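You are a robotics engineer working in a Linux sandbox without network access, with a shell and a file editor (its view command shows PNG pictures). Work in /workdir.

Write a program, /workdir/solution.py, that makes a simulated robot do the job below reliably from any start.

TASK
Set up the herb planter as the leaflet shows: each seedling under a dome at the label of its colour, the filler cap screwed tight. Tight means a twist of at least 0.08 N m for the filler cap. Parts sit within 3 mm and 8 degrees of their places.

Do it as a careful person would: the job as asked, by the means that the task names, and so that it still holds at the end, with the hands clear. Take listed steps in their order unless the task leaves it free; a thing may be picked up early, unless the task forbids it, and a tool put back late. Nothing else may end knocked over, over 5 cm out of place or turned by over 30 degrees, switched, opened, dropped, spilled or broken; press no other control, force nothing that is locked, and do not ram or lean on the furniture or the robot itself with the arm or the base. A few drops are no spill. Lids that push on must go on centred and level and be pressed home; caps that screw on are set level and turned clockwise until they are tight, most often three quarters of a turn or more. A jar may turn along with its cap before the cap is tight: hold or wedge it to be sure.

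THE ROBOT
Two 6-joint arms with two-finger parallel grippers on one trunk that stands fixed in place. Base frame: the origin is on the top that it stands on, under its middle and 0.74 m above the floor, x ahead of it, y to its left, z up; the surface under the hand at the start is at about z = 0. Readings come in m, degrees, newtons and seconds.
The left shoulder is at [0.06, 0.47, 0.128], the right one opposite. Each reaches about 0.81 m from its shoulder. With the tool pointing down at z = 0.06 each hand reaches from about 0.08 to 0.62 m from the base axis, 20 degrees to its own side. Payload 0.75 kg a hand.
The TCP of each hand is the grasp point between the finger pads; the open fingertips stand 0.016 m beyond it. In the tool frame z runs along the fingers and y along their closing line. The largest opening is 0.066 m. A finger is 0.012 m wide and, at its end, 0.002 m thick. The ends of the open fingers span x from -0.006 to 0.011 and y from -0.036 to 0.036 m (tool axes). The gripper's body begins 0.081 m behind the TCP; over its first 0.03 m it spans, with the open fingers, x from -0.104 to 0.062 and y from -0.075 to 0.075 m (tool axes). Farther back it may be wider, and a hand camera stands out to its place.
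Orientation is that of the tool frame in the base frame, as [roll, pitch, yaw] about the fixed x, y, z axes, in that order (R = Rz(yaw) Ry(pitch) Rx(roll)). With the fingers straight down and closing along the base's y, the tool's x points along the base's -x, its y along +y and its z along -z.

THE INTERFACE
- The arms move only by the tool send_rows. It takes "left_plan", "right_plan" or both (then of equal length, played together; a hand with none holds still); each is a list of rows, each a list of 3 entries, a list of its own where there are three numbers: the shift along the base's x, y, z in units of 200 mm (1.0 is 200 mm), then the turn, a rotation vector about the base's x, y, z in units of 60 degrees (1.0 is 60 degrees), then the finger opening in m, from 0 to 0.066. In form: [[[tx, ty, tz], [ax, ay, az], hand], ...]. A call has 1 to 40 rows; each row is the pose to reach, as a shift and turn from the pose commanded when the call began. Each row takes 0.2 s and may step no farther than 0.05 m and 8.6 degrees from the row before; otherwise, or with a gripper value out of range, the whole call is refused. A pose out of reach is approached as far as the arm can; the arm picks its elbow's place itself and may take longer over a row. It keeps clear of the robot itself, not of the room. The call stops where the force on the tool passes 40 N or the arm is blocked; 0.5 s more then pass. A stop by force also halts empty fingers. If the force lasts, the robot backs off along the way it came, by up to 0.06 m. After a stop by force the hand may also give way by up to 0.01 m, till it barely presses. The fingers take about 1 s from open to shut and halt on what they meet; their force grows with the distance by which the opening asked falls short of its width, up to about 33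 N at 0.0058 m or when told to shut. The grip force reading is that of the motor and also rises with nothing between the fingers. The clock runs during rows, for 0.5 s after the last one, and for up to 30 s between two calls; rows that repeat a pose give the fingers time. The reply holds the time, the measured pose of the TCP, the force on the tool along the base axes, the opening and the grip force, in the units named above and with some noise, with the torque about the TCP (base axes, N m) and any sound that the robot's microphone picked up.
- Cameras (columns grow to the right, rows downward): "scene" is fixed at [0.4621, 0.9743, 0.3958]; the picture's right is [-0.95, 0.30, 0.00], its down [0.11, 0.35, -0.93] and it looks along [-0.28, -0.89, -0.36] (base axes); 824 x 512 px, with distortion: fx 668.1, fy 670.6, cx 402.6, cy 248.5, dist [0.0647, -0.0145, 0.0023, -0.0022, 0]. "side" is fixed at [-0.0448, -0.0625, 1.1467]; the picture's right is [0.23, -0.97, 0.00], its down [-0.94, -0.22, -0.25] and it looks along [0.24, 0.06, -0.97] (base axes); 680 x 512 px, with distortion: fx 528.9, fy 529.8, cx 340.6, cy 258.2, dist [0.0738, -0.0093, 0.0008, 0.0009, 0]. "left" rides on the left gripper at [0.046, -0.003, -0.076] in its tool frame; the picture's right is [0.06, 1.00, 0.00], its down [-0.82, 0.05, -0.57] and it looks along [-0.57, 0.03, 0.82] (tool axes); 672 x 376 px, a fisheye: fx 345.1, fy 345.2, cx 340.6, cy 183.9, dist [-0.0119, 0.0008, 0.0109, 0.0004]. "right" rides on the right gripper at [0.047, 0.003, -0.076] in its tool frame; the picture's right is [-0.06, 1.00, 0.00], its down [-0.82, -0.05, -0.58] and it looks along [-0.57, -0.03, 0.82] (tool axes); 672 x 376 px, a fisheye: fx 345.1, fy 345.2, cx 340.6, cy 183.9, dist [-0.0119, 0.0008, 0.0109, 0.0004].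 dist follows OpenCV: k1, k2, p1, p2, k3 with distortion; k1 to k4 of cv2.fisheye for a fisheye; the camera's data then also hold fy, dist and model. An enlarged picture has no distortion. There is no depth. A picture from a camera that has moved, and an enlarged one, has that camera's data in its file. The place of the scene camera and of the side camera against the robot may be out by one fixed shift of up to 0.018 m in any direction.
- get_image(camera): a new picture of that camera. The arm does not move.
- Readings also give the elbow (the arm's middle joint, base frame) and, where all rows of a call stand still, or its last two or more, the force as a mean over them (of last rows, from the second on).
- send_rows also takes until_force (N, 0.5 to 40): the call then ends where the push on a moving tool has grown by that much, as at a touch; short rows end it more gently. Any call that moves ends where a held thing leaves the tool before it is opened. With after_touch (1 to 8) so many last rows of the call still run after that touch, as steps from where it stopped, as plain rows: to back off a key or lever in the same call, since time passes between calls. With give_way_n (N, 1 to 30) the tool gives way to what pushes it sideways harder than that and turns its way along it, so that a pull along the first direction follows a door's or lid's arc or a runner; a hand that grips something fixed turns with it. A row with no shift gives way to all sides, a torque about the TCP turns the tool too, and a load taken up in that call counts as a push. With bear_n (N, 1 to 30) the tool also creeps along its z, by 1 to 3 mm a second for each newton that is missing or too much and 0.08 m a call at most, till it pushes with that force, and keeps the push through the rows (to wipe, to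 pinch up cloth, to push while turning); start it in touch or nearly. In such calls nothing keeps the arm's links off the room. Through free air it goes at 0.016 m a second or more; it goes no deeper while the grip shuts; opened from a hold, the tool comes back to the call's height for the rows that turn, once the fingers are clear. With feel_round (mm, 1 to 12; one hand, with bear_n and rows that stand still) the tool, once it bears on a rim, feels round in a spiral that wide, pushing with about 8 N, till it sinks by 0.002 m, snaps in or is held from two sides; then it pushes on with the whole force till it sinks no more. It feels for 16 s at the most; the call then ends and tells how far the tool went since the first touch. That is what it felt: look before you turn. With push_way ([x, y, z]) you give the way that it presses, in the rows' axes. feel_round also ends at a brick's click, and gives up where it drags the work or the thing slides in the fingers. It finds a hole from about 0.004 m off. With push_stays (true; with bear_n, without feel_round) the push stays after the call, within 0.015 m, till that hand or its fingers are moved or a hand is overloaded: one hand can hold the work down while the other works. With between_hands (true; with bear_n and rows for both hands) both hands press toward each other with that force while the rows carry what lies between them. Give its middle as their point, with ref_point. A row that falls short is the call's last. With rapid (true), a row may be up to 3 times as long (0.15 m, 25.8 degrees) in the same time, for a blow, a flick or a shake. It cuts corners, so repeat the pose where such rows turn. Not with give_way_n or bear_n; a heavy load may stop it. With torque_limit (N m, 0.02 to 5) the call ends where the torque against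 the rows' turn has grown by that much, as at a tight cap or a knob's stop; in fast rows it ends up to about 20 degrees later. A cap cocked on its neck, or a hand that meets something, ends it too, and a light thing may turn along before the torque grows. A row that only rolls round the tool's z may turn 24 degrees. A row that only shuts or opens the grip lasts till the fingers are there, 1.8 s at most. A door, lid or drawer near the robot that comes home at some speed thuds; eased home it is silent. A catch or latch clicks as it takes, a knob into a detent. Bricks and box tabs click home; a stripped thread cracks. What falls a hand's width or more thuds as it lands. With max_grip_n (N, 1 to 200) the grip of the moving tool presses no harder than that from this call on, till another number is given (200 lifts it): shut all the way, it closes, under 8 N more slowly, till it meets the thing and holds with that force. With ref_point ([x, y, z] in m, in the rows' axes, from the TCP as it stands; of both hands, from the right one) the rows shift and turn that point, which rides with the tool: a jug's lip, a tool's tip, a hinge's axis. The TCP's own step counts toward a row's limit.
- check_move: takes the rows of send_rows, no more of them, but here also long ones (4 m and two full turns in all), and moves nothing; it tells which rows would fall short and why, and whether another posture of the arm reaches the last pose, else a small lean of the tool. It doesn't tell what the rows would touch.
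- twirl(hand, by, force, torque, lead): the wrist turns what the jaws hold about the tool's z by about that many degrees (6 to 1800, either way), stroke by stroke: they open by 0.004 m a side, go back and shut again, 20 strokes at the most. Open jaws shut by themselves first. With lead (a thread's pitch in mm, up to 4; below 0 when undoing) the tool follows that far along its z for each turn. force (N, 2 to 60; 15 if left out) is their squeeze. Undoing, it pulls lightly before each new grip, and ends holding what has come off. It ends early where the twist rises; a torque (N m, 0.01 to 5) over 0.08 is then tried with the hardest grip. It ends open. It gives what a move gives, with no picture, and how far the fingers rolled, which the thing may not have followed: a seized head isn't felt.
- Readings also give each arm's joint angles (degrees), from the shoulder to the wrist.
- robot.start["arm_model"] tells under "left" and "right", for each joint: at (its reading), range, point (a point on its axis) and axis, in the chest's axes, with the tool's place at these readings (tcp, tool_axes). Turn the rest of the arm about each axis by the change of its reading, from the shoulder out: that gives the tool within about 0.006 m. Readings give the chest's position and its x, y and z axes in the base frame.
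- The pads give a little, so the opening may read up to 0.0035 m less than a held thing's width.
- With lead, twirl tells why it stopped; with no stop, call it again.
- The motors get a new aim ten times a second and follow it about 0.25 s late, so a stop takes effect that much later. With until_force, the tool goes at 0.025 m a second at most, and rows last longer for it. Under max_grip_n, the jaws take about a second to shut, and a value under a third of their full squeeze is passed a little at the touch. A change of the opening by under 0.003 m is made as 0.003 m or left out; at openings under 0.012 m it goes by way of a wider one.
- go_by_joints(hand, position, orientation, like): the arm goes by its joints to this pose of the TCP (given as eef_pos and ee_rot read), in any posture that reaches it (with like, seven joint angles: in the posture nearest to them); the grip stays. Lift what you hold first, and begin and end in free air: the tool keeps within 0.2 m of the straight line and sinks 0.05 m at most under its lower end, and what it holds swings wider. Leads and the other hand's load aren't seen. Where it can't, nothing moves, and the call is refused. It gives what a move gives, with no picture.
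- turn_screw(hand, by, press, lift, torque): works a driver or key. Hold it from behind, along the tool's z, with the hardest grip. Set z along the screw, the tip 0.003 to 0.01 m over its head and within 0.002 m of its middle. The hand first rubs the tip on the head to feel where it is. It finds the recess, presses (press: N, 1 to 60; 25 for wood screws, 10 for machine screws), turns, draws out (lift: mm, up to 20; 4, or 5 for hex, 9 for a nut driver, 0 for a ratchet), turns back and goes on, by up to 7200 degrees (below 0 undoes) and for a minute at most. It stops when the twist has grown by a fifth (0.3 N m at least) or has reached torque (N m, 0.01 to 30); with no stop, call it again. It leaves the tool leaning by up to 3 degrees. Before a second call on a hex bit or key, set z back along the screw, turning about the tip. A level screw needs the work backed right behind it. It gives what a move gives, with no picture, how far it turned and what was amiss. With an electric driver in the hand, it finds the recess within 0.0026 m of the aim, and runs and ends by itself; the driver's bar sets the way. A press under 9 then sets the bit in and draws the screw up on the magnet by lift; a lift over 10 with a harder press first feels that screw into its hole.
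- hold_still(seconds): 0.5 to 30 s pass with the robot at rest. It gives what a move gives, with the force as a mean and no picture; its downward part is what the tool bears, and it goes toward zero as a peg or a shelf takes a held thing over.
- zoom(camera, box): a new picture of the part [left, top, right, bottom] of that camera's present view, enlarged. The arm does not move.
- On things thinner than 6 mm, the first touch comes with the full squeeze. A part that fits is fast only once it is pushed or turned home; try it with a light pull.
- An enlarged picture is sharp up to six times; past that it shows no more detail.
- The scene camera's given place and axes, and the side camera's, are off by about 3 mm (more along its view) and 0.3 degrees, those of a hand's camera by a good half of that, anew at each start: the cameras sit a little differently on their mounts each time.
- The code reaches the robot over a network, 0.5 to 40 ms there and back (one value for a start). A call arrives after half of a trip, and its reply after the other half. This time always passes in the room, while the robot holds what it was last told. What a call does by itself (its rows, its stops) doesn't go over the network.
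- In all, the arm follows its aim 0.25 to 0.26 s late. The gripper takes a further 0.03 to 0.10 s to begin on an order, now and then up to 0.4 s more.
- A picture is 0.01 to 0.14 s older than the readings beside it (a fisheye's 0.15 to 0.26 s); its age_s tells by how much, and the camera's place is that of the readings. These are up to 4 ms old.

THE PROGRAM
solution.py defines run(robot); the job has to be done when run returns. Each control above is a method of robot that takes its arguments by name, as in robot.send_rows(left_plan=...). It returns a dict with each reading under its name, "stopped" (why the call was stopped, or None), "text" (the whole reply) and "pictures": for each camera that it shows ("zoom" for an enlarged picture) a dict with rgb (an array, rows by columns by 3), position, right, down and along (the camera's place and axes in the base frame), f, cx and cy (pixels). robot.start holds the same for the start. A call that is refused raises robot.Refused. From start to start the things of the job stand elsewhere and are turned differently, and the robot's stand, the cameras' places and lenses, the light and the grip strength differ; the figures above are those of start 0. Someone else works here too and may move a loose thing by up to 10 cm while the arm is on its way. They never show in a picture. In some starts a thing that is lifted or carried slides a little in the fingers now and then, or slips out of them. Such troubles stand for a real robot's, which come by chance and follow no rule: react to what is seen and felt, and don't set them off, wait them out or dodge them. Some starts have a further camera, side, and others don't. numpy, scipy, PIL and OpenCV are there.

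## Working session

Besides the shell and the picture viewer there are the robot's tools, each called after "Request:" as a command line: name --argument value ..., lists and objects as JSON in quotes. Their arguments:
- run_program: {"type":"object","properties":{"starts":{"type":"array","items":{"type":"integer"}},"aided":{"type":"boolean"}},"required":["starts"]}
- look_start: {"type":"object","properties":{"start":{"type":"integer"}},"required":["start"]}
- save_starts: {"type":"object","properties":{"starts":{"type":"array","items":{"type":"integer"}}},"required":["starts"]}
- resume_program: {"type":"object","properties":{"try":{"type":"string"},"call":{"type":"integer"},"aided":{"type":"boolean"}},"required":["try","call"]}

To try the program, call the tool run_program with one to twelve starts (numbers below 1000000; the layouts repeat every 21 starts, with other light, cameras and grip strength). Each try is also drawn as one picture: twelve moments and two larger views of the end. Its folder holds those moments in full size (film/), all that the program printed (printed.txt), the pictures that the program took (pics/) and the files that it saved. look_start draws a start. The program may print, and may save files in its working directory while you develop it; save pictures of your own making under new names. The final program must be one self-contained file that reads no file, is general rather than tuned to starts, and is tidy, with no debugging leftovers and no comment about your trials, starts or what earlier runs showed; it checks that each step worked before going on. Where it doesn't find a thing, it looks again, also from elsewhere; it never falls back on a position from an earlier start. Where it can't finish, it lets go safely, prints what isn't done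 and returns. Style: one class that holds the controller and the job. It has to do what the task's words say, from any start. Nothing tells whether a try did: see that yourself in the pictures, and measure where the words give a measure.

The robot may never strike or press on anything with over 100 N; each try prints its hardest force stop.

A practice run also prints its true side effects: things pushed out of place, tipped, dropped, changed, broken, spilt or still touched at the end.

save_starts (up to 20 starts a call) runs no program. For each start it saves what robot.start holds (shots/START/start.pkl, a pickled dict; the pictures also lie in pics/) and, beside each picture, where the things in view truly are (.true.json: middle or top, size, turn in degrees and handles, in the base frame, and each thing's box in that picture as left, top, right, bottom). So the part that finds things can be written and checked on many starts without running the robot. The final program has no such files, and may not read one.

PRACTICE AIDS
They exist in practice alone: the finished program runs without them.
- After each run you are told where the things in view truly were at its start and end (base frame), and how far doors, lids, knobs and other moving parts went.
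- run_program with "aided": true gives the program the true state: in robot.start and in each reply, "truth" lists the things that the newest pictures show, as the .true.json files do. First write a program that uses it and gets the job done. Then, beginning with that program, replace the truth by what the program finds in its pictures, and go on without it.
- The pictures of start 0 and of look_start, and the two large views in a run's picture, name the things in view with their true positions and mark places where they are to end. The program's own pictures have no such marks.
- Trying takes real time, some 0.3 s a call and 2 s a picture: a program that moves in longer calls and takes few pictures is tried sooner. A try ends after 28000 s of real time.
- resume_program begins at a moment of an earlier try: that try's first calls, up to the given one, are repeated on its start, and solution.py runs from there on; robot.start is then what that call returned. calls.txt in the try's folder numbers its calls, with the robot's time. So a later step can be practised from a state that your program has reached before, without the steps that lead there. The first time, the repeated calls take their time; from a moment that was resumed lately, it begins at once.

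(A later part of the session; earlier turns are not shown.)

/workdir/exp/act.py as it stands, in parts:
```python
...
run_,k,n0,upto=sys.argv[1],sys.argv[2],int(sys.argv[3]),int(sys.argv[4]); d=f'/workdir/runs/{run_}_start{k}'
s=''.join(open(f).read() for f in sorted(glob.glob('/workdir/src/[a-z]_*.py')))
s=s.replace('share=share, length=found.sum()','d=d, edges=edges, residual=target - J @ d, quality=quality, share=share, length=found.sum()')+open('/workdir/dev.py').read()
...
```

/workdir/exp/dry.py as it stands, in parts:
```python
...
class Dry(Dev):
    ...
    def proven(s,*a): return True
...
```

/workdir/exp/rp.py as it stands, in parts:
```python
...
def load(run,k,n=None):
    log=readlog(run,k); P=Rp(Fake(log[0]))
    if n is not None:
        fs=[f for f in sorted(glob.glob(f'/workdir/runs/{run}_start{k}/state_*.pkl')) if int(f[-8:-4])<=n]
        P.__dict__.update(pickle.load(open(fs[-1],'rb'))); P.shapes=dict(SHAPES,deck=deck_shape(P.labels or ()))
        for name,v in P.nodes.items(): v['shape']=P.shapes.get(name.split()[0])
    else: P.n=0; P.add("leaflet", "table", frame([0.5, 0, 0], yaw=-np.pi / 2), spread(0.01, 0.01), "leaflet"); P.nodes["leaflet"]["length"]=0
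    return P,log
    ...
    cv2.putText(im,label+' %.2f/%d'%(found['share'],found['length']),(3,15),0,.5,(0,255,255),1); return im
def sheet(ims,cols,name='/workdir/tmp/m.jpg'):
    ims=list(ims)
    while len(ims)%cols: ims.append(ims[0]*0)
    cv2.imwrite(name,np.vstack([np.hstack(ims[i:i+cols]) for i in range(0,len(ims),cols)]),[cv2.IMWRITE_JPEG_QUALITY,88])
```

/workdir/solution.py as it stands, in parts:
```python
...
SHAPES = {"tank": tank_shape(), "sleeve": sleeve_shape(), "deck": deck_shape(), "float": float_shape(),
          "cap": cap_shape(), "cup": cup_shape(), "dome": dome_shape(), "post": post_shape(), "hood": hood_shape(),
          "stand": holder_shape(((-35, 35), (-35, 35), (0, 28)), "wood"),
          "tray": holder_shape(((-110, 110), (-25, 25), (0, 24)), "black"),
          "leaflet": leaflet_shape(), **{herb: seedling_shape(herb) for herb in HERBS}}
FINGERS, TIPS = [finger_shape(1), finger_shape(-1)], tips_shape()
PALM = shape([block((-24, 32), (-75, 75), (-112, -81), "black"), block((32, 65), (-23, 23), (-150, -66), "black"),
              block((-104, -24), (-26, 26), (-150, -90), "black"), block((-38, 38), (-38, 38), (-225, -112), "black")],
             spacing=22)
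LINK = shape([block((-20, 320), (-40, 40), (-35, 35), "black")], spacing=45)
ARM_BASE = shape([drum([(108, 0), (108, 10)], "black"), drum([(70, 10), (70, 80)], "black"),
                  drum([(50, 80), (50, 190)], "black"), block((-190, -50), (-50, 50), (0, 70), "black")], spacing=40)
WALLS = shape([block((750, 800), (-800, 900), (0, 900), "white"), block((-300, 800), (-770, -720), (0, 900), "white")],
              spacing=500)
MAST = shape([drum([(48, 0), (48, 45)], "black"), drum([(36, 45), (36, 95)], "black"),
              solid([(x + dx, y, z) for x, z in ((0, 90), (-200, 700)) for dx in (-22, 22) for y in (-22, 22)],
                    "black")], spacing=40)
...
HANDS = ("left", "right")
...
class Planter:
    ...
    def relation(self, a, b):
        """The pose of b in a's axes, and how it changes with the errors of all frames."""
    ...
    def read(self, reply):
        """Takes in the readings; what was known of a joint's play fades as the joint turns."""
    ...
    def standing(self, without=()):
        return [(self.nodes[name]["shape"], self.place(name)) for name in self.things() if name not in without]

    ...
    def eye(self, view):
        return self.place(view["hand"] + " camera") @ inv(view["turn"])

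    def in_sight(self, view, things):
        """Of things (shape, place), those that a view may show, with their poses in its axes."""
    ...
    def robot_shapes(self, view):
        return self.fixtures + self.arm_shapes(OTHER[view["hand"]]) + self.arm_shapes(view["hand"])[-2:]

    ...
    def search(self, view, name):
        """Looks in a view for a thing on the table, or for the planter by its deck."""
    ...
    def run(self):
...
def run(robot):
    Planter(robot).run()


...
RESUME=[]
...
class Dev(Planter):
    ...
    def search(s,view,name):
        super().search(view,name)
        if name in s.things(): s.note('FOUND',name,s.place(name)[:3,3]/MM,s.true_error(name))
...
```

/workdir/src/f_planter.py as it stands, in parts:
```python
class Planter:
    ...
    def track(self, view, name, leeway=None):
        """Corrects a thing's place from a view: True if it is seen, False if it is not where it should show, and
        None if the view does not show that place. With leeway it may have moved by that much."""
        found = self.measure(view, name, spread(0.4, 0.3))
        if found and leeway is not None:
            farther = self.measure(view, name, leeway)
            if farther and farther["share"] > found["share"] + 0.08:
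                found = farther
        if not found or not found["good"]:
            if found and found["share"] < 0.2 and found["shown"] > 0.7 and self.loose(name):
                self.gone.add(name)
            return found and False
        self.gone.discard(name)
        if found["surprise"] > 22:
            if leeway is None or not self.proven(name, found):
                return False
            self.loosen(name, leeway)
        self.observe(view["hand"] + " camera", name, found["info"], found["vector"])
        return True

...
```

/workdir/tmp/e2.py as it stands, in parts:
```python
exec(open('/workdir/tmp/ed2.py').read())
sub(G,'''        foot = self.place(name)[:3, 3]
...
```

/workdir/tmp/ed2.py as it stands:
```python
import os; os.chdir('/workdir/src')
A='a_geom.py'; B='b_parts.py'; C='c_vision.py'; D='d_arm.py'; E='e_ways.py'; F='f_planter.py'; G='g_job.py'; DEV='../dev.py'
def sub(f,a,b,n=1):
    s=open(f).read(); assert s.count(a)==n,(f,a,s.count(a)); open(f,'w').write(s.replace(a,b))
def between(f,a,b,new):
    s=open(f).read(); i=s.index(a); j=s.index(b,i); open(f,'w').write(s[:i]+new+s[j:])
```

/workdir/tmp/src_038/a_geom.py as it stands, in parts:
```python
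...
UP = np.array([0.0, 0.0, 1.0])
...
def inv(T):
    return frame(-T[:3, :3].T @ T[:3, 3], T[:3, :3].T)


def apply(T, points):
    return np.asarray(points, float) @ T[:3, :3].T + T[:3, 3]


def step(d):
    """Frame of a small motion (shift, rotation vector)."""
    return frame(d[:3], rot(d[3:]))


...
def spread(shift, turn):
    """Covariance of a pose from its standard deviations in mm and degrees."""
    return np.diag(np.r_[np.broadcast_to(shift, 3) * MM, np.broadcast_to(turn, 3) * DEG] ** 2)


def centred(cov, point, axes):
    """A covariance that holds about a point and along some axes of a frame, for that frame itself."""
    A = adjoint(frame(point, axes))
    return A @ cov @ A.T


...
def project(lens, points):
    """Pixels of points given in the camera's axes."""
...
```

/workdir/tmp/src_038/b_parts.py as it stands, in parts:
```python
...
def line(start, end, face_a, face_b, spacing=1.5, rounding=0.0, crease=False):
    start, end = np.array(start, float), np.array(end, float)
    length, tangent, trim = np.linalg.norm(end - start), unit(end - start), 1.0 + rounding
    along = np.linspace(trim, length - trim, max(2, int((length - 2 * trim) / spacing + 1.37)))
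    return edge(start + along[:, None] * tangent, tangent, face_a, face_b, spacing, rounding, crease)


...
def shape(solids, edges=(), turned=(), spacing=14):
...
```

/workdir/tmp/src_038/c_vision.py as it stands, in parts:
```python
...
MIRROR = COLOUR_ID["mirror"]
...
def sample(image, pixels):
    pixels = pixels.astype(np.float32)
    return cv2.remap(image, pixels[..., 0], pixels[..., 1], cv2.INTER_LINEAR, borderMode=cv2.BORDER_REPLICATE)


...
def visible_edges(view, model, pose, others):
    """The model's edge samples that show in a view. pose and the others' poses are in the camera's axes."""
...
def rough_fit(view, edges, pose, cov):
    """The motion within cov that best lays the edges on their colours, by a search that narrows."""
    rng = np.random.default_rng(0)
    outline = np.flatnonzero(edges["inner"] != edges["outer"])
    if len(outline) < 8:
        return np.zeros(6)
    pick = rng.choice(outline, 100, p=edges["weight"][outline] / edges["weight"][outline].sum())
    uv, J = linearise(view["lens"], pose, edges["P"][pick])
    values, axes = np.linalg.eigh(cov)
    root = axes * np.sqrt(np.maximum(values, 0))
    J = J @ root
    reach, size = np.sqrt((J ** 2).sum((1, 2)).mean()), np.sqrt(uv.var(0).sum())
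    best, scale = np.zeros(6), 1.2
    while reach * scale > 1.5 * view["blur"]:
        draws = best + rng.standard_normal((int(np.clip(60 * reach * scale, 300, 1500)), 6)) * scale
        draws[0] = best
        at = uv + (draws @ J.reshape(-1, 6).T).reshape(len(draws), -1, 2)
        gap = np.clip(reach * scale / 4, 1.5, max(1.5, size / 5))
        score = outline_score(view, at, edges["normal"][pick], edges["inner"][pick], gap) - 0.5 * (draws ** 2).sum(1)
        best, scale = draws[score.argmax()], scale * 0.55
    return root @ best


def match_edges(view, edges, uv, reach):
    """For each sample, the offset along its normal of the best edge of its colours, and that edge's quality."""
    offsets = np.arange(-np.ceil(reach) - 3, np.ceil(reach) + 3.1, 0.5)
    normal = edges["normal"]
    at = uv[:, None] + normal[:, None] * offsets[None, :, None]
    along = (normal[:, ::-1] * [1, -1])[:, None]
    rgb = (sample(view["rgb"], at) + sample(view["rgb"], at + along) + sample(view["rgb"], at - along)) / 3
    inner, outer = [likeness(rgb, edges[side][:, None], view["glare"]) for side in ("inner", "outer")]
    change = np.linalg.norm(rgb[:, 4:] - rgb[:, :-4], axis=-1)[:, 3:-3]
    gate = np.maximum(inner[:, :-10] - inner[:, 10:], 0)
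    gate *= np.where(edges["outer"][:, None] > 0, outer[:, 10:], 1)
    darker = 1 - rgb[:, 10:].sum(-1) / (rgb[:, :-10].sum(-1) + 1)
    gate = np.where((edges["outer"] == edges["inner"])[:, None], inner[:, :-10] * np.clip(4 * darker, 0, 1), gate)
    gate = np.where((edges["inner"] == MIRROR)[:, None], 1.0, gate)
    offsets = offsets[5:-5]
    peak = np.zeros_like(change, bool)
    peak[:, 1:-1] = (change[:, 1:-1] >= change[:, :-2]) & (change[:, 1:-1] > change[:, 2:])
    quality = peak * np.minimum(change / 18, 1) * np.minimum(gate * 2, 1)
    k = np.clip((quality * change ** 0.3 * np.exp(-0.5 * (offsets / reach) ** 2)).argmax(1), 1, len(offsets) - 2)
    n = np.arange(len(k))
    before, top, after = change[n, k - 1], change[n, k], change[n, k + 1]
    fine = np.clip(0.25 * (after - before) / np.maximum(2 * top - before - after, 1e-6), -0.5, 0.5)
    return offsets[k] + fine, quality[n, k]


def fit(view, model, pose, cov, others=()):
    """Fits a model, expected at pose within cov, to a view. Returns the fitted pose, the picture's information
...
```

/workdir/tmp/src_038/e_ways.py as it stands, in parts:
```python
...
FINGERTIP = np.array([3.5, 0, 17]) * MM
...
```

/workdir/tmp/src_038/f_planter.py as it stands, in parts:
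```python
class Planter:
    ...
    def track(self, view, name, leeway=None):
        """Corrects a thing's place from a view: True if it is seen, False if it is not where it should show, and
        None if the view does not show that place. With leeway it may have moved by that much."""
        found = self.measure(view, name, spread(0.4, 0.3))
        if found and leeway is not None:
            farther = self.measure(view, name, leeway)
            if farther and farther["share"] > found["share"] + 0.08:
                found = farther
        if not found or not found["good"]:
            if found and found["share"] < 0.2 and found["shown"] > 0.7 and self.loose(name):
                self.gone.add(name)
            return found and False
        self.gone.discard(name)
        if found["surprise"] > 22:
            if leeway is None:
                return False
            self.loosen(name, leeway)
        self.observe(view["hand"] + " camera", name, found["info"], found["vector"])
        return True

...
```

```bash
cd /workdir && sed -n 1,135p src/b_parts.py
```

```text
# ------------------------------------------------------------------ the parts' shapes (mm)

# Colour as log red/green and log blue/green (mean, mean, spread, spread), then its range of brightness.
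COLOURS = {
    "none": (9, 9, 1, 1, 0, 0),
    "mirror": (0, 0, 9, 9, 0, 255),
    "table": (-0.13, -0.38, 0.06, 0.11, 20, 255),
    "white": (0.04, -0.12, 0.07, 0.11, 70, 255),
    "wood": (0.24, -0.62, 0.11, 0.2, 30, 255),
    "black": (0.0, -0.06, 0.07, 0.11, 0, 105),
    "blue": (-0.8, 0.55, 0.55, 0.3, 20, 255),
    "red": (1.25, -0.2, 0.5, 0.35, 25, 255),
    "cork": (0.35, -0.45, 0.16, 0.2, 40, 255),
    "soil": (0.33, -0.25, 0.16, 0.18, 12, 135),
    "green": (-0.85, -0.7, 0.36, 0.35, 22, 255),
    "purple": (0.42, 0.5, 0.28, 0.33, 18, 255),
    "yellow": (0.22, -1.6, 0.16, 0.55, 30, 255),
    "glass": (-0.15, -0.2, 0.08, 0.08, 35, 255),
}
COLOUR_ID = {name: k for k, name in enumerate(COLOURS)}
HERBS = ("green", "purple", "yellow")
TABLE = np.array([(-0.06, -0.66), (0.72, 0.65)])  # the corners of the ground that is searched (m)
HOLES = ((-85, -12), (0, -12), (85, -12))
STEM_HOLE, NECK, SOCKET = (124, 39), (-126, 41), (0, 44)


def solid(points, colour, hides_own=True):
    """A convex piece, as planes; it hides what lies behind it and is an obstacle."""
    points = np.asarray(points, float) * MM
    planes = np.unique(ConvexHull(points).equations.round(6), axis=0)
    middle = (points.min(0) + points.max(0)) / 2
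    return dict(planes=planes, colour=colour, hides_own=hides_own, middle=middle, points=points,
                radius=np.linalg.norm(points - middle, axis=1).max())


def block(x, y, z, colour, hides_own=True):
    return solid([(a, b, c) for a in x for b in y for c in z], colour, hides_own)


def drum(profile, colour, at=(0, 0), hides_own=True):
    turn = np.arange(16) * np.pi / 8
    return solid([(at[0] + r * np.cos(a), at[1] + r * np.sin(a), z) for r, z in profile for a in turn],
                 colour, hides_own)


def edge(points, tangent, face_a, face_b, spacing, rounding=0.0, crease=False):
    """Samples of an edge between two faces, each given as (normal, colour, width). The tangent runs with
    face a on its left. A crease shows by shading alone, face a being the brighter."""
    n = len(points)
    return dict(P=np.asarray(points, float) * MM, D=np.broadcast_to(unit(tangent), (n, 3)),
                A=np.broadcast_to(unit(face_a[0]), (n, 3)), B=np.broadcast_to(unit(face_b[0]), (n, 3)),
                a=np.full(n, COLOUR_ID[face_a[1]]), b=np.full(n, COLOUR_ID[face_b[1]]),
                width_a=np.full(n, face_a[2] * MM), width_b=np.full(n, face_b[2] * MM),
                spacing=np.full(n, spacing * MM), rounding=np.full(n, rounding * MM), crease=np.full(n, crease))


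def line(start, end, face_a, face_b, spacing=1.5, rounding=0.0, crease=False):
    start, end = np.array(start, float), np.array(end, float)
    length, tangent, trim = np.linalg.norm(end - start), unit(end - start), 1.0 + rounding
    along = np.linspace(trim, length - trim, max(2, int((length - 2 * trim) / spacing + 1.37)))
    return edge(start + along[:, None] * tangent, tangent, face_a, face_b, spacing, rounding, crease)


def sides(x, y):
    """Start, end and outward normal of a rectangle's sides, anticlockwise."""
    corners = np.array([(x[0], y[0], 0), (x[1], y[0], 0), (x[1], y[1], 0), (x[0], y[1], 0)], float)
    return [(p, q, unit(np.cross(q - p, UP))) for p, q in zip(corners, np.roll(corners, -1, 0))]


def box_edges(x, y, z, colour, crease=False, **options):
    edges, height = [], z[1] - z[0]
    for p, q, out in sides(x, y):
        top, bottom = UP * z[1], UP * z[0]
        edges += [line(p + top, q + top, (UP, colour, 50), (out, colour, height), crease=crease, **options),
                  line(p + bottom, q + bottom, (out, colour, height), (-UP, colour, 50), **options),
                  line(p + bottom, p + top, (np.cross(out, UP), colour, 50), (out, colour, 50), **options)]
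    return edges


def mouth_edges(x, y, z, colour, **options):
    """The edges of a rectangular opening in a top face."""
    return [line(q + UP * z, p + UP * z, (UP, colour, 50), (-out, colour, 50), crease=True, **options)
            for p, q, out in sides(x, y)]


def lathe(profile, at=(0, 0), spacing=1.5, skip=(), creases=()):
    """Edges and flanks of a turned shape. Its profile (r, z, colour of the stretch that follows, and any
    rounding) runs up the outside and down the inside; skip and creases are indices of its points."""
    at = np.array([at[0], at[1], 0.0])
    stretch = [np.subtract(q[:2], p[:2]) for p, q in zip(profile, profile[1:])]
    edges, flanks = [], []
    for k, (r, z, colour, *rounding) in enumerate(profile[:-1]):
        r1, z1 = profile[k + 1][:2]
        if z1 > z + 1 and colour != "none":
            flanks.append(dict(at=at * MM, ends=np.array([[r, z], [r1, z1]]) * MM, colour=COLOUR_ID[colour],
                               spacing=spacing * MM))
        if k == 0 or k in skip:
            continue
        turn = np.linspace(0, 2 * np.pi, int(2 * np.pi * r / spacing), endpoint=False)
        out = np.stack([np.cos(turn), np.sin(turn), 0 * turn], 1)
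        after, before = [(out * stretch[j][1] - UP * stretch[j][0], profile[j][2], np.linalg.norm(stretch[j]))
                         for j in (k, k - 1)]
        way, faces = (1, (after, before)) if stretch[k][1] > -1 else (-1, (before, after))
        edges.append(edge(at + out * r + UP * z, way * np.cross(UP, out), *faces, spacing, sum(rounding), k in creases))
    return edges, flanks


def skin(piece, spacing):
    """Points all over a solid's surface."""
    low, high = piece["points"].min(0), piece["points"].max(0)
    axes = [np.linspace(a, b, int((b - a) / (spacing * MM) + 1.9)) for a, b in zip(low, high)]
    grid = np.stack(np.meshgrid(*axes), -1).reshape(-1, 3)
    heights = grid @ piece["planes"][:, :3].T + piece["planes"][:, 3]
    height, face = heights.max(1), heights.argmax(1)
    points = (grid - piece["planes"][face, :3] * height[:, None])[np.abs(height) < 0.5 * spacing * MM]
    inside = (points @ piece["planes"][:, :3].T + piece["planes"][:, 3]).max(1) < 0.3 * MM
    return np.vstack([piece["points"], points[inside]])


def shape(solids, edges=(), turned=(), spacing=14):
    edges = list(edges) + [e for ring, _ in turned for e in ring]
    for piece in solids:
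        piece["skin"] = skin(piece, spacing)
    points = np.vstack([piece["skin"] for piece in solids])
    points = points[np.unique((points / (0.25 * spacing * MM)).round(), axis=0, return_index=True)[1]]
    low, high = points.min(0), points.max(0)
    return dict(solids=solids, flanks=[f for _, flanks in turned for f in flanks], points=points, low=low, high=high,
                colours={name for name, k in COLOUR_ID.items() if any((e["a"] == k).any() for e in edges)},
                corners=points[ConvexHull(points).vertices], middle=(low + high) / 2,
                radius=np.linalg.norm(points - (low + high) / 2, axis=1).max(),
                edges={key: np.concatenate([e[key] for e in edges]) for key in edges[0]} if edges else None)


def tank_shape():
    solids = [block((-150, 150), y, (0, 70), "white") for y in ((-65, -61), (61, 65))]
```

```bash
cd /workdir && cat > exp/postset.py <<'E'
# collects the post's views from a run, with the run's own program
import sys,os,pickle,glob,re
d=sys.argv[1]; tag=d.split('/')[-1]
m=re.search(r'STATE before post (\d+)',open(d+'/dev.txt').read())
if not m: sys.exit()
n0=int(m[1]); e=re.search(r'^ *(\d+) +\d+ +\d+ (OVER post|TROUBLE)',open(d+'/dev.txt').read()[m.end():],re.M); upto=int(e[1])
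os.makedirs('/workdir/tmp/ps/'+tag,exist_ok=True); os.chdir('/workdir/tmp/ps/'+tag); exec(open(d+'/solution.py').read())
f=open(d+'/log.pkl','rb'); log={}
while True:
    try: r=pickle.load(f)
    except EOFError: break
    if r['n']>upto: break
    if r['n']>=n0 or r['n']==0: log[r['n']]=r
RESUME[:]=[base64.b64encode(zlib.compress(open(d+'/state_%04d.pkl'%n0,'rb').read()))]
class R:
    class Refused(Exception): pass
    start=log[0]; n=n0
    def __getattr__(s,c):
        def f(**a):
            s.n+=1
            if s.n not in log or log[s.n]['control']!=c: raise SystemExit
            return log[s.n]
        return f
OUT=[]
def key(m): return next((k for k,v in {**SHAPES,**D.shapes,'LINK':LINK,'PALM':PALM,'F0':FINGERS[0],'F1':FINGERS[1],'MAST':MAST,'ARM_BASE':ARM_BASE,'WALLS':WALLS}.items() if v is m),None)
class C(Dev):
    def track(s,view,name,leeway=None):
        if name!='post': return super().track(view,name,leeway)
        T,H=s.relation(view['hand']+' camera',name); known=H@s.cov@H.T; par=s.nodes[name]['parent']
        others=[(key(m),P) for m,P in s.in_sight(view,s.standing([name])+s.robot_shapes(view)+[(WALLS,np.eye(4))])]
        ok=super().track(view,name,leeway); sh=[r['share'] for r in s.fits if r]
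        if sh: OUT.append(dict(tag=tag,n=s.n,who='own' if par==view['hand'] else 'oth' if par in HANDS else 'stand',view=dict(view,maps={},rgb=view['rgb'].astype(np.float16),lens={k:v for k,v in view['lens'].items() if k!='rgb'}),prior=view['turn']@T,known=known,leeway=leeway,others=others,ok=ok,share=max(sh),post=view['turn']@s.relation(view['hand']+' camera',name)[0],par=par,inpar=s.nodes[name]['pose'].copy()))
        return ok
C.keep=C.state=C.save=lambda *a:None; C.flush_view=lambda s:None; D=C(R()); D.run()
for o in OUT: o['final']=D.nodes['post']['pose'].copy() if o['par']==D.nodes['post']['parent'] else None
pickle.dump(OUT,open('/workdir/tmp/ps/%s.pkl'%tag,'wb'))
E
ls -d /workdir/runs/0{30,34,36,37,39}_start* | timeout 570 xargs -P2 -n1 python3 exp/postset.py > tmp/postset.log 2>&1; ls tmp/ps/*.pkl | wc -l; grep -v "^calls" tmp/postset.log | sort | uniq -c | sort -rn | head -5
```

```text
57
```

```bash
cd /workdir && sed -n 198,212p src/b_parts.py && cat > exp/postview.py <<'E'
import sys,pickle,glob
exec(''.join(open(f).read() for f in sorted(glob.glob('/workdir/src/[a-z]_*.py'))))
S=[o for f in sorted(glob.glob('/workdir/tmp/ps/*.pkl')) for o in pickle.load(open(f,'rb'))]
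import collections
print(collections.Counter((o['who'],o['view']['blur']) for o in S))
for who in('stand','own','oth'):
    for b in (1,1.5):
        sh=np.array([o['share'] for o in S if o['who']==who and o['view']['blur']==b])
        if len(sh): print(who,b,np.percentile(sh,[0,5,10,25,50,75]).round(2))
ims=[]
for o in [o for o in S if o['who']=='oth' and o['view']['blur']==1.5][::2][:40]:
    im=np.clip(o['view']['rgb'].astype(np.float32)[...,::-1]*1.2,0,255).astype(np.uint8); h=im.shape[0]
    im=cv2.resize(im,(200,200),interpolation=cv2.INTER_AREA); cv2.putText(im,'%s %.2f'%(o['tag'][9:],o['share']),(2,12),0,.45,(0,255,255),1); ims.append(im)
cv2.imwrite('/workdir/tmp/m.jpg',np.vstack([np.hstack(ims[i:i+8]) for i in range(0,40,8)]),[1,90])
E
python3 exp/postview.py
```

```text
def post_shape():
    """A bright metal bar, chamfered at its ends; it shows the same either way up."""
    x, y, edges = (-10, 10), (-6, 6), []
    for (p, q, out), (r, s, _) in zip(sides(x, y), sides((-8.6, 8.6), (-4.6, 4.6))):
        flank, chamfer = (out, "mirror", 150), (out + UP, "mirror", 2)
        edges += [line(p + 158.6 * UP, q + 158.6 * UP, (out + UP, "mirror", 9), flank, 1.0, crease=True),
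                  line(r + 160 * UP, s + 160 * UP, (UP, "mirror", 9), chamfer, 1.0, crease=True),
                  line(p + 1.4 * UP, q + 1.4 * UP, flank, (out - UP, "mirror", 9), 1.0, crease=True),
                  line(p + 1.4 * UP, p + 158.6 * UP, (np.cross(out, UP), "mirror", 50), (out, "mirror", 50), 2.0)]
    hull = [(a * k, b * m, z) for k in (1, -1) for m in (1, -1)
            for a, b, z in ((8.6, 4.6, 0), (10, 6, 1.4), (10, 6, 158.6), (8.6, 4.6, 160))]
    return shape([solid(hull, "mirror")], edges)

Counter({('stand', 1.0): 114, ('own', 1.0): 114, ('oth', 1.0): 63, ('oth', 1.5): 63})
stand 1 [0.57 0.86 0.89 0.93 0.96 0.98]
own 1 [0.38 0.67 0.74 0.82 0.88 0.92]
oth 1 [0.77 0.82 0.91 0.93 0.95 0.97]
oth 1.5 [0.25 0.81 0.87 0.97 0.99 1.  ]Traceback (most recent call last):
  File "/workdir/exp/postview.py", line 14, in <module>
    cv2.imwrite('/workdir/tmp/m.jpg',np.vstack([np.hstack(ims[i:i+8]) for i in range(0,40,8)]),[1,90])
                                                ~~~~~~~~~^^^^^^^^^^^^
    return _nx.concatenate(arrs, 1, dtype=dtype, casting=casting)
           ~~~~~~~~~~~~~~~^^^^^^^^^^^^^^^^^^^^^^^^^^^^^^^^^^^^^^^
ValueError: need at least one array to concatenate
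```

View /workdir/tmp/m.jpg

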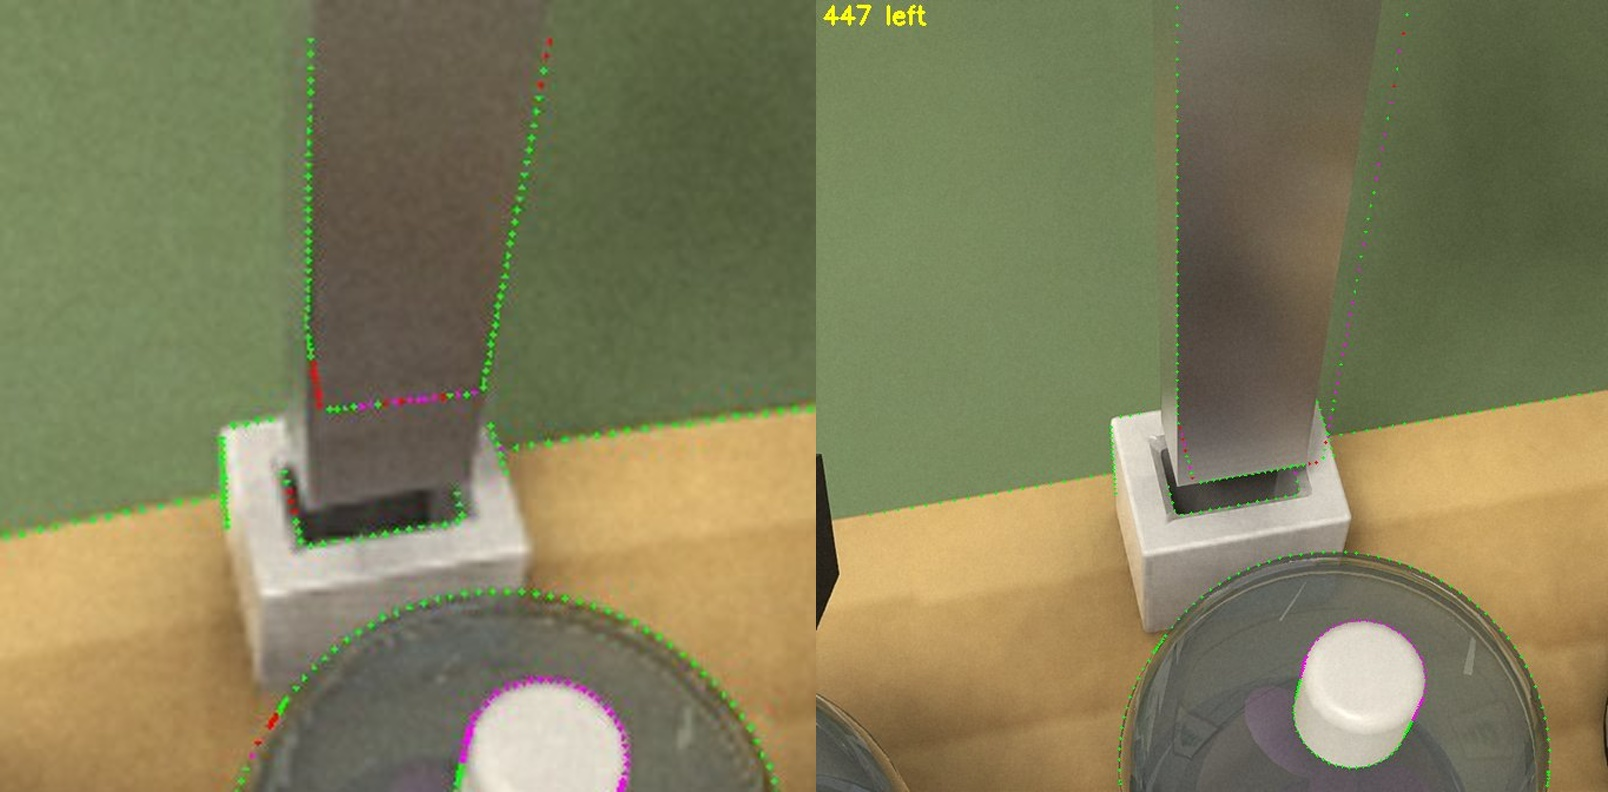

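```bash
cd /workdir && sed -i 's/\[::2\]\[:40\]/[::-1][:40]/' exp/postview.py && python3 exp/postview.py >/dev/null
```

```text
(no output)
```

View /workdir/tmp/m.jpg

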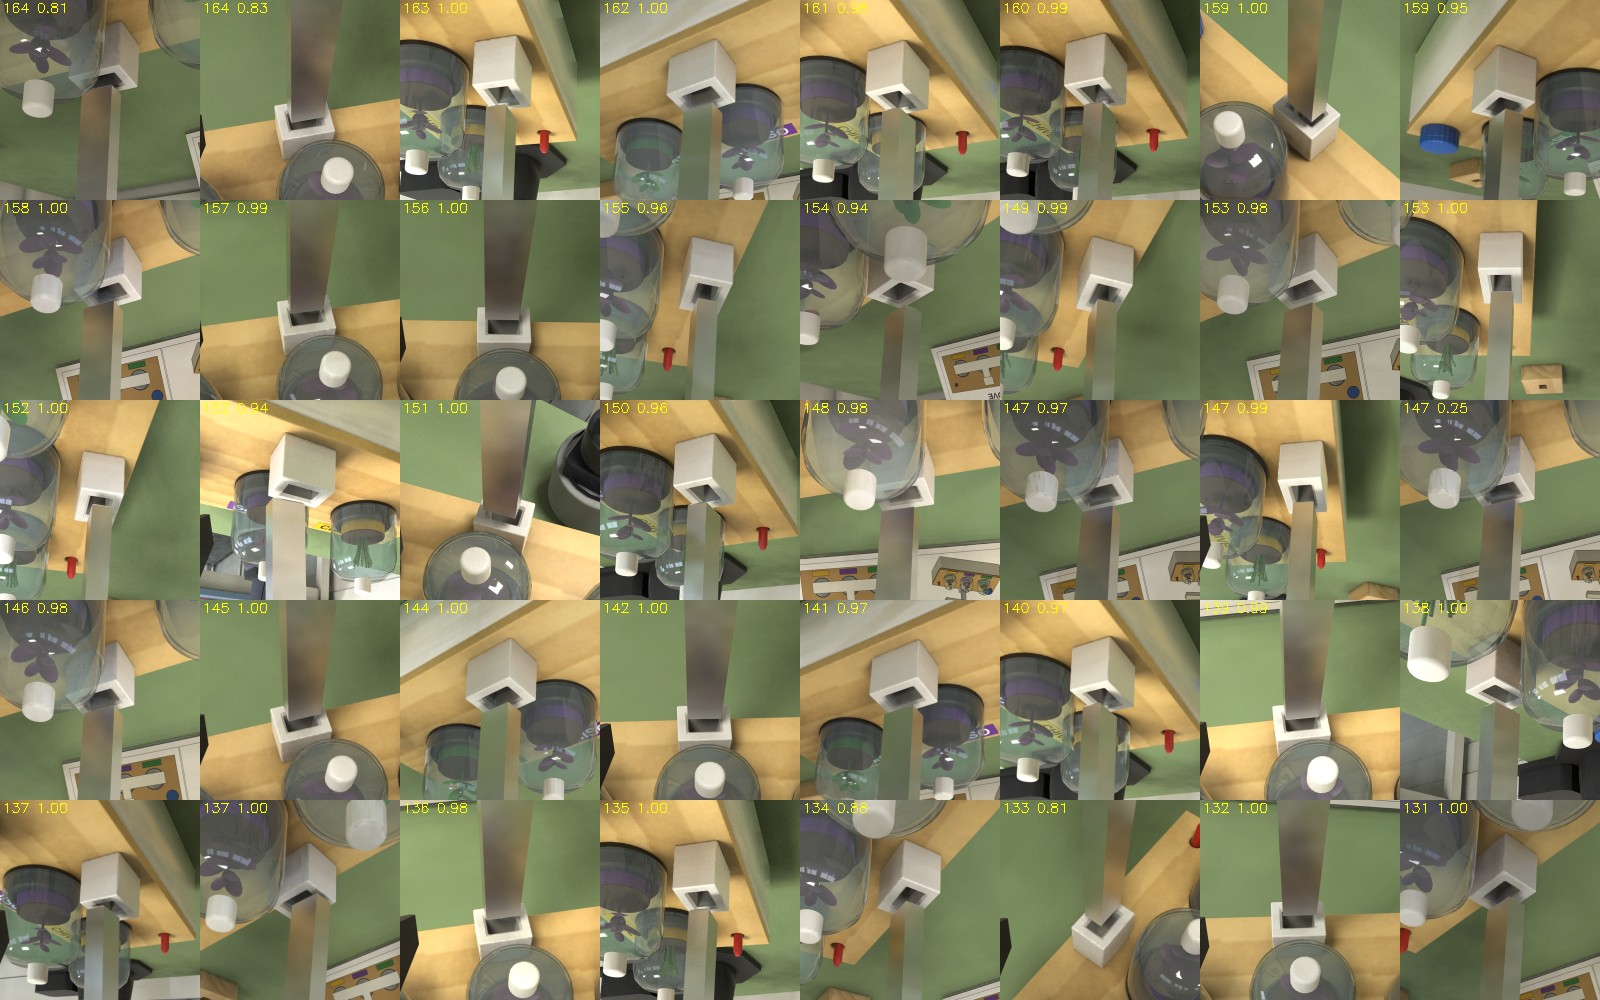

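```bash
cd /workdir && cat > exp/postbench.py <<'E'
import sys,pickle,glob
src=''.join(open(f).read() for f in sorted(glob.glob('/workdir/src/[a-z]_*.py')))
V=sys.argv[1]
def rep(a,b):
    global src
    assert src.count(a)==1,a; src=src.replace(a,b)
if 'c' in V: rep('(out, "mirror", 50), 2.0)]','(out, "mirror", 50), 2.0, crease=True)]')
if 'w' in V: rep('(np.cross(out, UP), "mirror", 50), (out, "mirror", 50)','(np.cross(out, UP), "mirror", 12), (out, "mirror", 12)')
if 'r' in V: rep('np.flatnonzero(edges["inner"] != edges["outer"])','np.flatnonzero((edges["inner"] != edges["outer"]) | (edges["inner"] == MIRROR))')
if 'n' in V: rep('np.minimum(change / 18, 1)','np.clip((change - np.where(edges["inner"] == MIRROR, 1.5*np.median(change), 0)[:, None]) / 18, 0, 1)')
if 'm' in V: rep('np.minimum(change / 18, 1)','np.clip((change - np.where(edges["inner"] == MIRROR, np.median(change), 0)[:, None]) / 14, 0, 1)')
if 's' in V: rep('rgb = (sample(view["rgb"], at) + sample(view["rgb"], at + along) + sample(view["rgb"], at - along)) / 3','rgb = np.mean([sample(view["rgb"], at + k * view["blur"] * along) for k in (-3,-2,-1,0,1,2,3)], 0)')
exec(src)
M={**SHAPES,'LINK':LINK,'PALM':PALM,'F0':FINGERS[0],'F1':FINGERS[1],'MAST':MAST,'ARM_BASE':ARM_BASE,'WALLS':WALLS}
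S=[o for f in sorted(glob.glob('/workdir/tmp/ps/*.pkl')) for o in pickle.load(open(f,'rb'))]
def track(view,pose,known,leeway,others):
    f=fit(view,SHAPES['post'],pose,known+spread(.4,.3),others)
    g=fit(view,SHAPES['post'],pose,known+leeway,others)
    return g if g and (not f or g['share']>f['share']+.08) else f
rng=np.random.default_rng(1); R=[]
for i,o in enumerate(S):
    if o['who'] not in sys.argv[2] or o['tag'][-3:] in('164','127') or o['leeway'] is None: continue
    if o['who']=='own' and S[i+1]['who']!='oth': continue
    if o['who']=='oth' and o['share']<.9: continue
    ref=o['post']@inv(o['inpar'])@o['final'] if o['who']=='own' else o['post']
    view=dict(o['view'],rgb=o['view']['rgb'].astype(np.float32)); view['lens']=dict(view['lens'],rgb=view['rgb']); others=[(M[k],P) for k,P in o['others']]
    e=visible_edges(view,SHAPES['post'],ref,others); uv=project(view['lens'],apply(ref,e['P']))
    for k in range(4):
        d=rng.multivariate_normal(np.zeros(6),o['known']*1.5+(o['leeway']*.5 if k>1 else 0),check_valid='ignore')
        f=track(view,ref@step(d),o['known'],o['leeway'],others)
        if f is None: continue
        r=((project(view['lens'],apply(f['pose'],e['P']))-uv)*e['normal']).sum(1)/view['blur']
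        R.append((o['who'],view['blur'],k>1,np.percentile(np.abs(r),95),f['share']))
print('variant',V)
for who,b in sorted({r[:2] for r in R}):
    for slip in (0,1):
        x=np.array([r[3:] for r in R if r[:3]==(who,b,slip)]); lim=3 if who!='own' else 6; ok=x[:,0]<lim
        print(' ',who,b,'slip' if slip else 'none','n',len(x),'wrong',(~ok).sum(),'right sh',np.percentile(x[ok,1],[2,10,50]).round(2),'wrong sh',np.sort(x[~ok,1])[::-1][:8].round(2))
E
(for v in 0 cw cwr cwrn cwrms cwrs; do echo $v; done) | OMP_NUM_THREADS=1 timeout 570 xargs -P2 -I{} sh -c 'python3 exp/postbench.py {} oth > tmp/pb_{}.txt 2>&1'; cat tmp/pb_*.txt
```

```text
variant 0
  oth 1.0 none n 110 wrong 2 right sh [0.9  0.92 0.95] wrong sh [0.97 0.92]
  oth 1.0 slip n 110 wrong 46 right sh [0.87 0.91 0.94] wrong sh [0.98 0.97 0.97 0.97 0.97 0.97 0.96 0.96]
  oth 1.5 none n 110 wrong 2 right sh [0.92 0.96 1.  ] wrong sh [0.88 0.88]
  oth 1.5 slip n 110 wrong 58 right sh [0.94 0.95 0.99] wrong sh [0.94 0.94 0.93 0.93 0.93 0.92 0.92 0.91]
variant cw
  oth 1.0 none n 110 wrong 9 right sh [0.87 0.91 0.95] wrong sh [0.7  0.58 0.52 0.48 0.47 0.44 0.36 0.28]
  oth 1.0 slip n 110 wrong 69 right sh [0.71 0.89 0.95] wrong sh [0.98 0.97 0.97 0.97 0.95 0.95 0.95 0.94]
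  oth 1.5 none n 110 wrong 4 right sh [0.88 0.94 0.99] wrong sh [0.91 0.89 0.88 0.42]
  oth 1.5 slip n 110 wrong 96 right sh [0.94 0.95 1.  ] wrong sh [0.92 0.91 0.86 0.85 0.83 0.81 0.81 0.79]
variant cwr
  oth 1.0 none n 110 wrong 1 right sh [0.87 0.91 0.95] wrong sh [0.95]
  oth 1.0 slip n 110 wrong 36 right sh [0.87 0.91 0.95] wrong sh [0.98 0.97 0.97 0.97 0.96 0.95 0.95 0.94]
  oth 1.5 none n 110 wrong 2 right sh [0.88 0.94 0.99] wrong sh [0.91 0.88]
  oth 1.5 slip n 110 wrong 37 right sh [0.9  0.94 0.98] wrong sh [0.99 0.99 0.96 0.94 0.94 0.94 0.93 0.93]
variant cwrms
  oth 1.0 none n 110 wrong 3 right sh [0.62 0.7  0.77] wrong sh [0.82 0.76 0.76]
  oth 1.0 slip n 110 wrong 36 right sh [0.62 0.69 0.77] wrong sh [0.85 0.84 0.84 0.83 0.82 0.82 0.82 0.81]
  oth 1.5 none n 110 wrong 2 right sh [0.72 0.85 0.93] wrong sh [0.79 0.74]
  oth 1.5 slip n 110 wrong 36 right sh [0.77 0.86 0.93] wrong sh [0.9  0.88 0.88 0.88 0.88 0.87 0.87 0.86]
variant cwrn
  oth 1.0 none n 110 wrong 3 right sh [0.45 0.52 0.63] wrong sh [0.72 0.7  0.52]
  oth 1.0 slip n 110 wrong 37 right sh [0.44 0.54 0.63] wrong sh [0.74 0.74 0.74 0.73 0.73 0.73 0.72 0.68]
  oth 1.5 none n 110 wrong 2 right sh [0.65 0.72 0.86] wrong sh [0.73 0.63]
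  oth 1.5 slip n 110 wrong 37 right sh [0.68 0.73 0.85] wrong sh [0.84 0.84 0.84 0.82 0.81 0.8  0.8  0.79]
variant cwrs
  oth 1.0 none n 110 wrong 3 right sh [0.86 0.91 0.95] wrong sh [0.97 0.96 0.95]
  oth 1.0 slip n 110 wrong 35 right sh [0.85 0.91 0.95] wrong sh [0.97 0.97 0.97 0.96 0.96 0.96 0.96 0.96]
  oth 1.5 none n 110 wrong 2 right sh [0.88 0.94 0.99] wrong sh [0.91 0.88]
  oth 1.5 slip n 110 wrong 38 right sh [0.92 0.94 0.98] wrong sh [0.99 0.97 0.97 0.96 0.95 0.94 0.94 0.93]
```

```bash
cd /workdir && python3 - <<'E'
s=open('exp/postbench.py').read()
s=s.replace("    for k in range(4):\n","    if 'x' in V and o['who']=='oth': tool=inv(o['inpar']); o['leeway']=centred(spread((1,.5,1),(.7,6,1)),apply(tool,FINGERTIP),tool[:3,:3])\n    for k in range(4):\n")
open('exp/postbench.py','w').write(s)
E
rm tmp/pb_*; (echo "0x oth"; echo "cwrx oth"; echo "0 own,stand"; echo "cwr own,stand") | OMP_NUM_THREADS=1 timeout 570 xargs -P2 -L1 sh -c 'python3 exp/postbench.py $0 $1 > tmp/pb_$0_$1.txt 2>&1'; cat tmp/pb_*.txt
```

```text
variant 0
  own 1.0 none n 102 wrong 5 right sh [0.74 0.8  0.89] wrong sh [0.9  0.89 0.76 0.63 0.53]
  own 1.0 slip n 102 wrong 52 right sh [0.46 0.67 0.83] wrong sh [0.91 0.89 0.84 0.84 0.84 0.78 0.77 0.76]
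  stand 1.0 none n 220 wrong 13 right sh [0.83 0.89 0.96] wrong sh [0.87 0.81 0.81 0.79 0.78 0.7  0.68 0.68]
  stand 1.0 slip n 220 wrong 135 right sh [0.72 0.84 0.95] wrong sh [0.94 0.93 0.91 0.88 0.88 0.84 0.83 0.83]
variant 0x
  oth 1.0 none n 110 wrong 3 right sh [0.9  0.92 0.95] wrong sh [0.92 0.92 0.92]
  oth 1.0 slip n 110 wrong 26 right sh [0.88 0.9  0.94] wrong sh [0.97 0.97 0.96 0.95 0.95 0.95 0.94 0.94]
  oth 1.5 none n 110 wrong 1 right sh [0.92 0.96 0.99] wrong sh [0.88]
  oth 1.5 slip n 110 wrong 32 right sh [0.93 0.95 0.99] wrong sh [1.   0.95 0.95 0.93 0.93 0.93 0.92 0.91]
variant cwr
  own 1.0 none n 102 wrong 2 right sh [0.79 0.82 0.9 ] wrong sh [0.9  0.85]
  own 1.0 slip n 102 wrong 25 right sh [0.67 0.78 0.86] wrong sh [0.9  0.87 0.87 0.86 0.86 0.85 0.85 0.84]
  stand 1.0 none n 220 wrong 5 right sh [0.85 0.89 0.97] wrong sh [0.97 0.97 0.92 0.91 0.79]
  stand 1.0 slip n 220 wrong 20 right sh [0.83 0.87 0.96] wrong sh [0.97 0.97 0.96 0.95 0.95 0.94 0.93 0.92]
variant cwrx
  oth 1.0 none n 110 wrong 1 right sh [0.87 0.91 0.95] wrong sh [0.95]
  oth 1.0 slip n 110 wrong 21 right sh [0.86 0.9  0.95] wrong sh [0.96 0.96 0.96 0.95 0.95 0.95 0.94 0.94]
  oth 1.5 none n 110 wrong 2 right sh [0.88 0.94 0.99] wrong sh [0.91 0.88]
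  oth 1.5 slip n 110 wrong 18 right sh [0.92 0.95 0.99] wrong sh [0.98 0.97 0.94 0.94 0.94 0.93 0.93 0.91]
```

```bash
cd /workdir && python3 - <<'E'
exec(open('/workdir/tmp/ed2.py').read())
sub(F,'''            if leeway is None or not self.proven(name, found):
                return False''','''            if leeway is None:
                return False''')
sub(B,'''                  line(p + 1.4 * UP, p + 158.6 * UP, (np.cross(out, UP), "mirror", 50), (out, "mirror", 50), 2.0)]''',
'''                  line(p + 1.4 * UP, p + 158.6 * UP, (np.cross(out, UP), "mirror", 12), (out, "mirror", 12), 2.0,
                       crease=True)]''')
sub(C,'np.flatnonzero(edges["inner"] != edges["outer"])','np.flatnonzero((edges["inner"] != edges["outer"]) | (edges["inner"] == MIRROR))')
E
python3 exp/act.py 039 164 428 452 'post'; grep -n "SLIP\|self.slip" src/*.py | cut -c1-150
```

```text
ends at 450 send_rows get_image
calls 450 real 7
428 PLAN post right lean -15 w 12 z 137 cost 1.3 None
431 post True sh 0.97 len 84 shown 0.43 chi 0.7 d [-0.43 -0.21 0.30] [-0.05 -0.05 -0.10] foot [-0.03 0.03 4.02]
434 post True sh 0.96 len 97 shown 0.51 chi 1.6 d [-0.02 -0.83 0.55] [-0.13 -0.04 0.01] foot [0.02 0.05 4.05]
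441 post True sh 0.93 len 108 shown 0.56 chi 0.9 d [-1.20 -0.18 -0.52] [0.03 0.67 0.48] foot [39.62 0.04 146.72]
443 post True sh 0.91 len 108 shown 0.57 chi 4.2 d [-0.26 -0.46 -0.35] [0.03 0.17 0.26] foot [39.52 0.23 146.91]
443 doubt deck post 1.14
446 post True sh 0.98 len 71 shown 0.40 chi 3.8 d [0.67 -0.77 -0.86] [-0.22 -0.32 0.23] foot [40.14 0.50 146.92]
447 post True sh 0.99 len 138 shown 0.46 chi 13.7 d [0.77 -0.44 -0.92] [-0.15 -0.33 -0.50] foot [40.72 0.56 146.99]
447 doubt deck post 0.27
447 doubt deck post 0.27
src/e_ways.py:24:NUDGE, SLIP, SHOVE = spread((6, 6, 2), (2, 2, 4)), spread((3, 1, 4), (2, 6, 2)), spread((6, 6, 0.1), (0.02, 0.02, 2))
src/f_planter.py:124:        return centred(SLIP, apply(tool, FINGERTIP), tool[:3, :3])
src/g_job.py:355:        held = self.track(view, name, self.slip(name))
src/g_job.py:389:        self.loosen(name, self.slip(name) / (6 if careful else 30))
```

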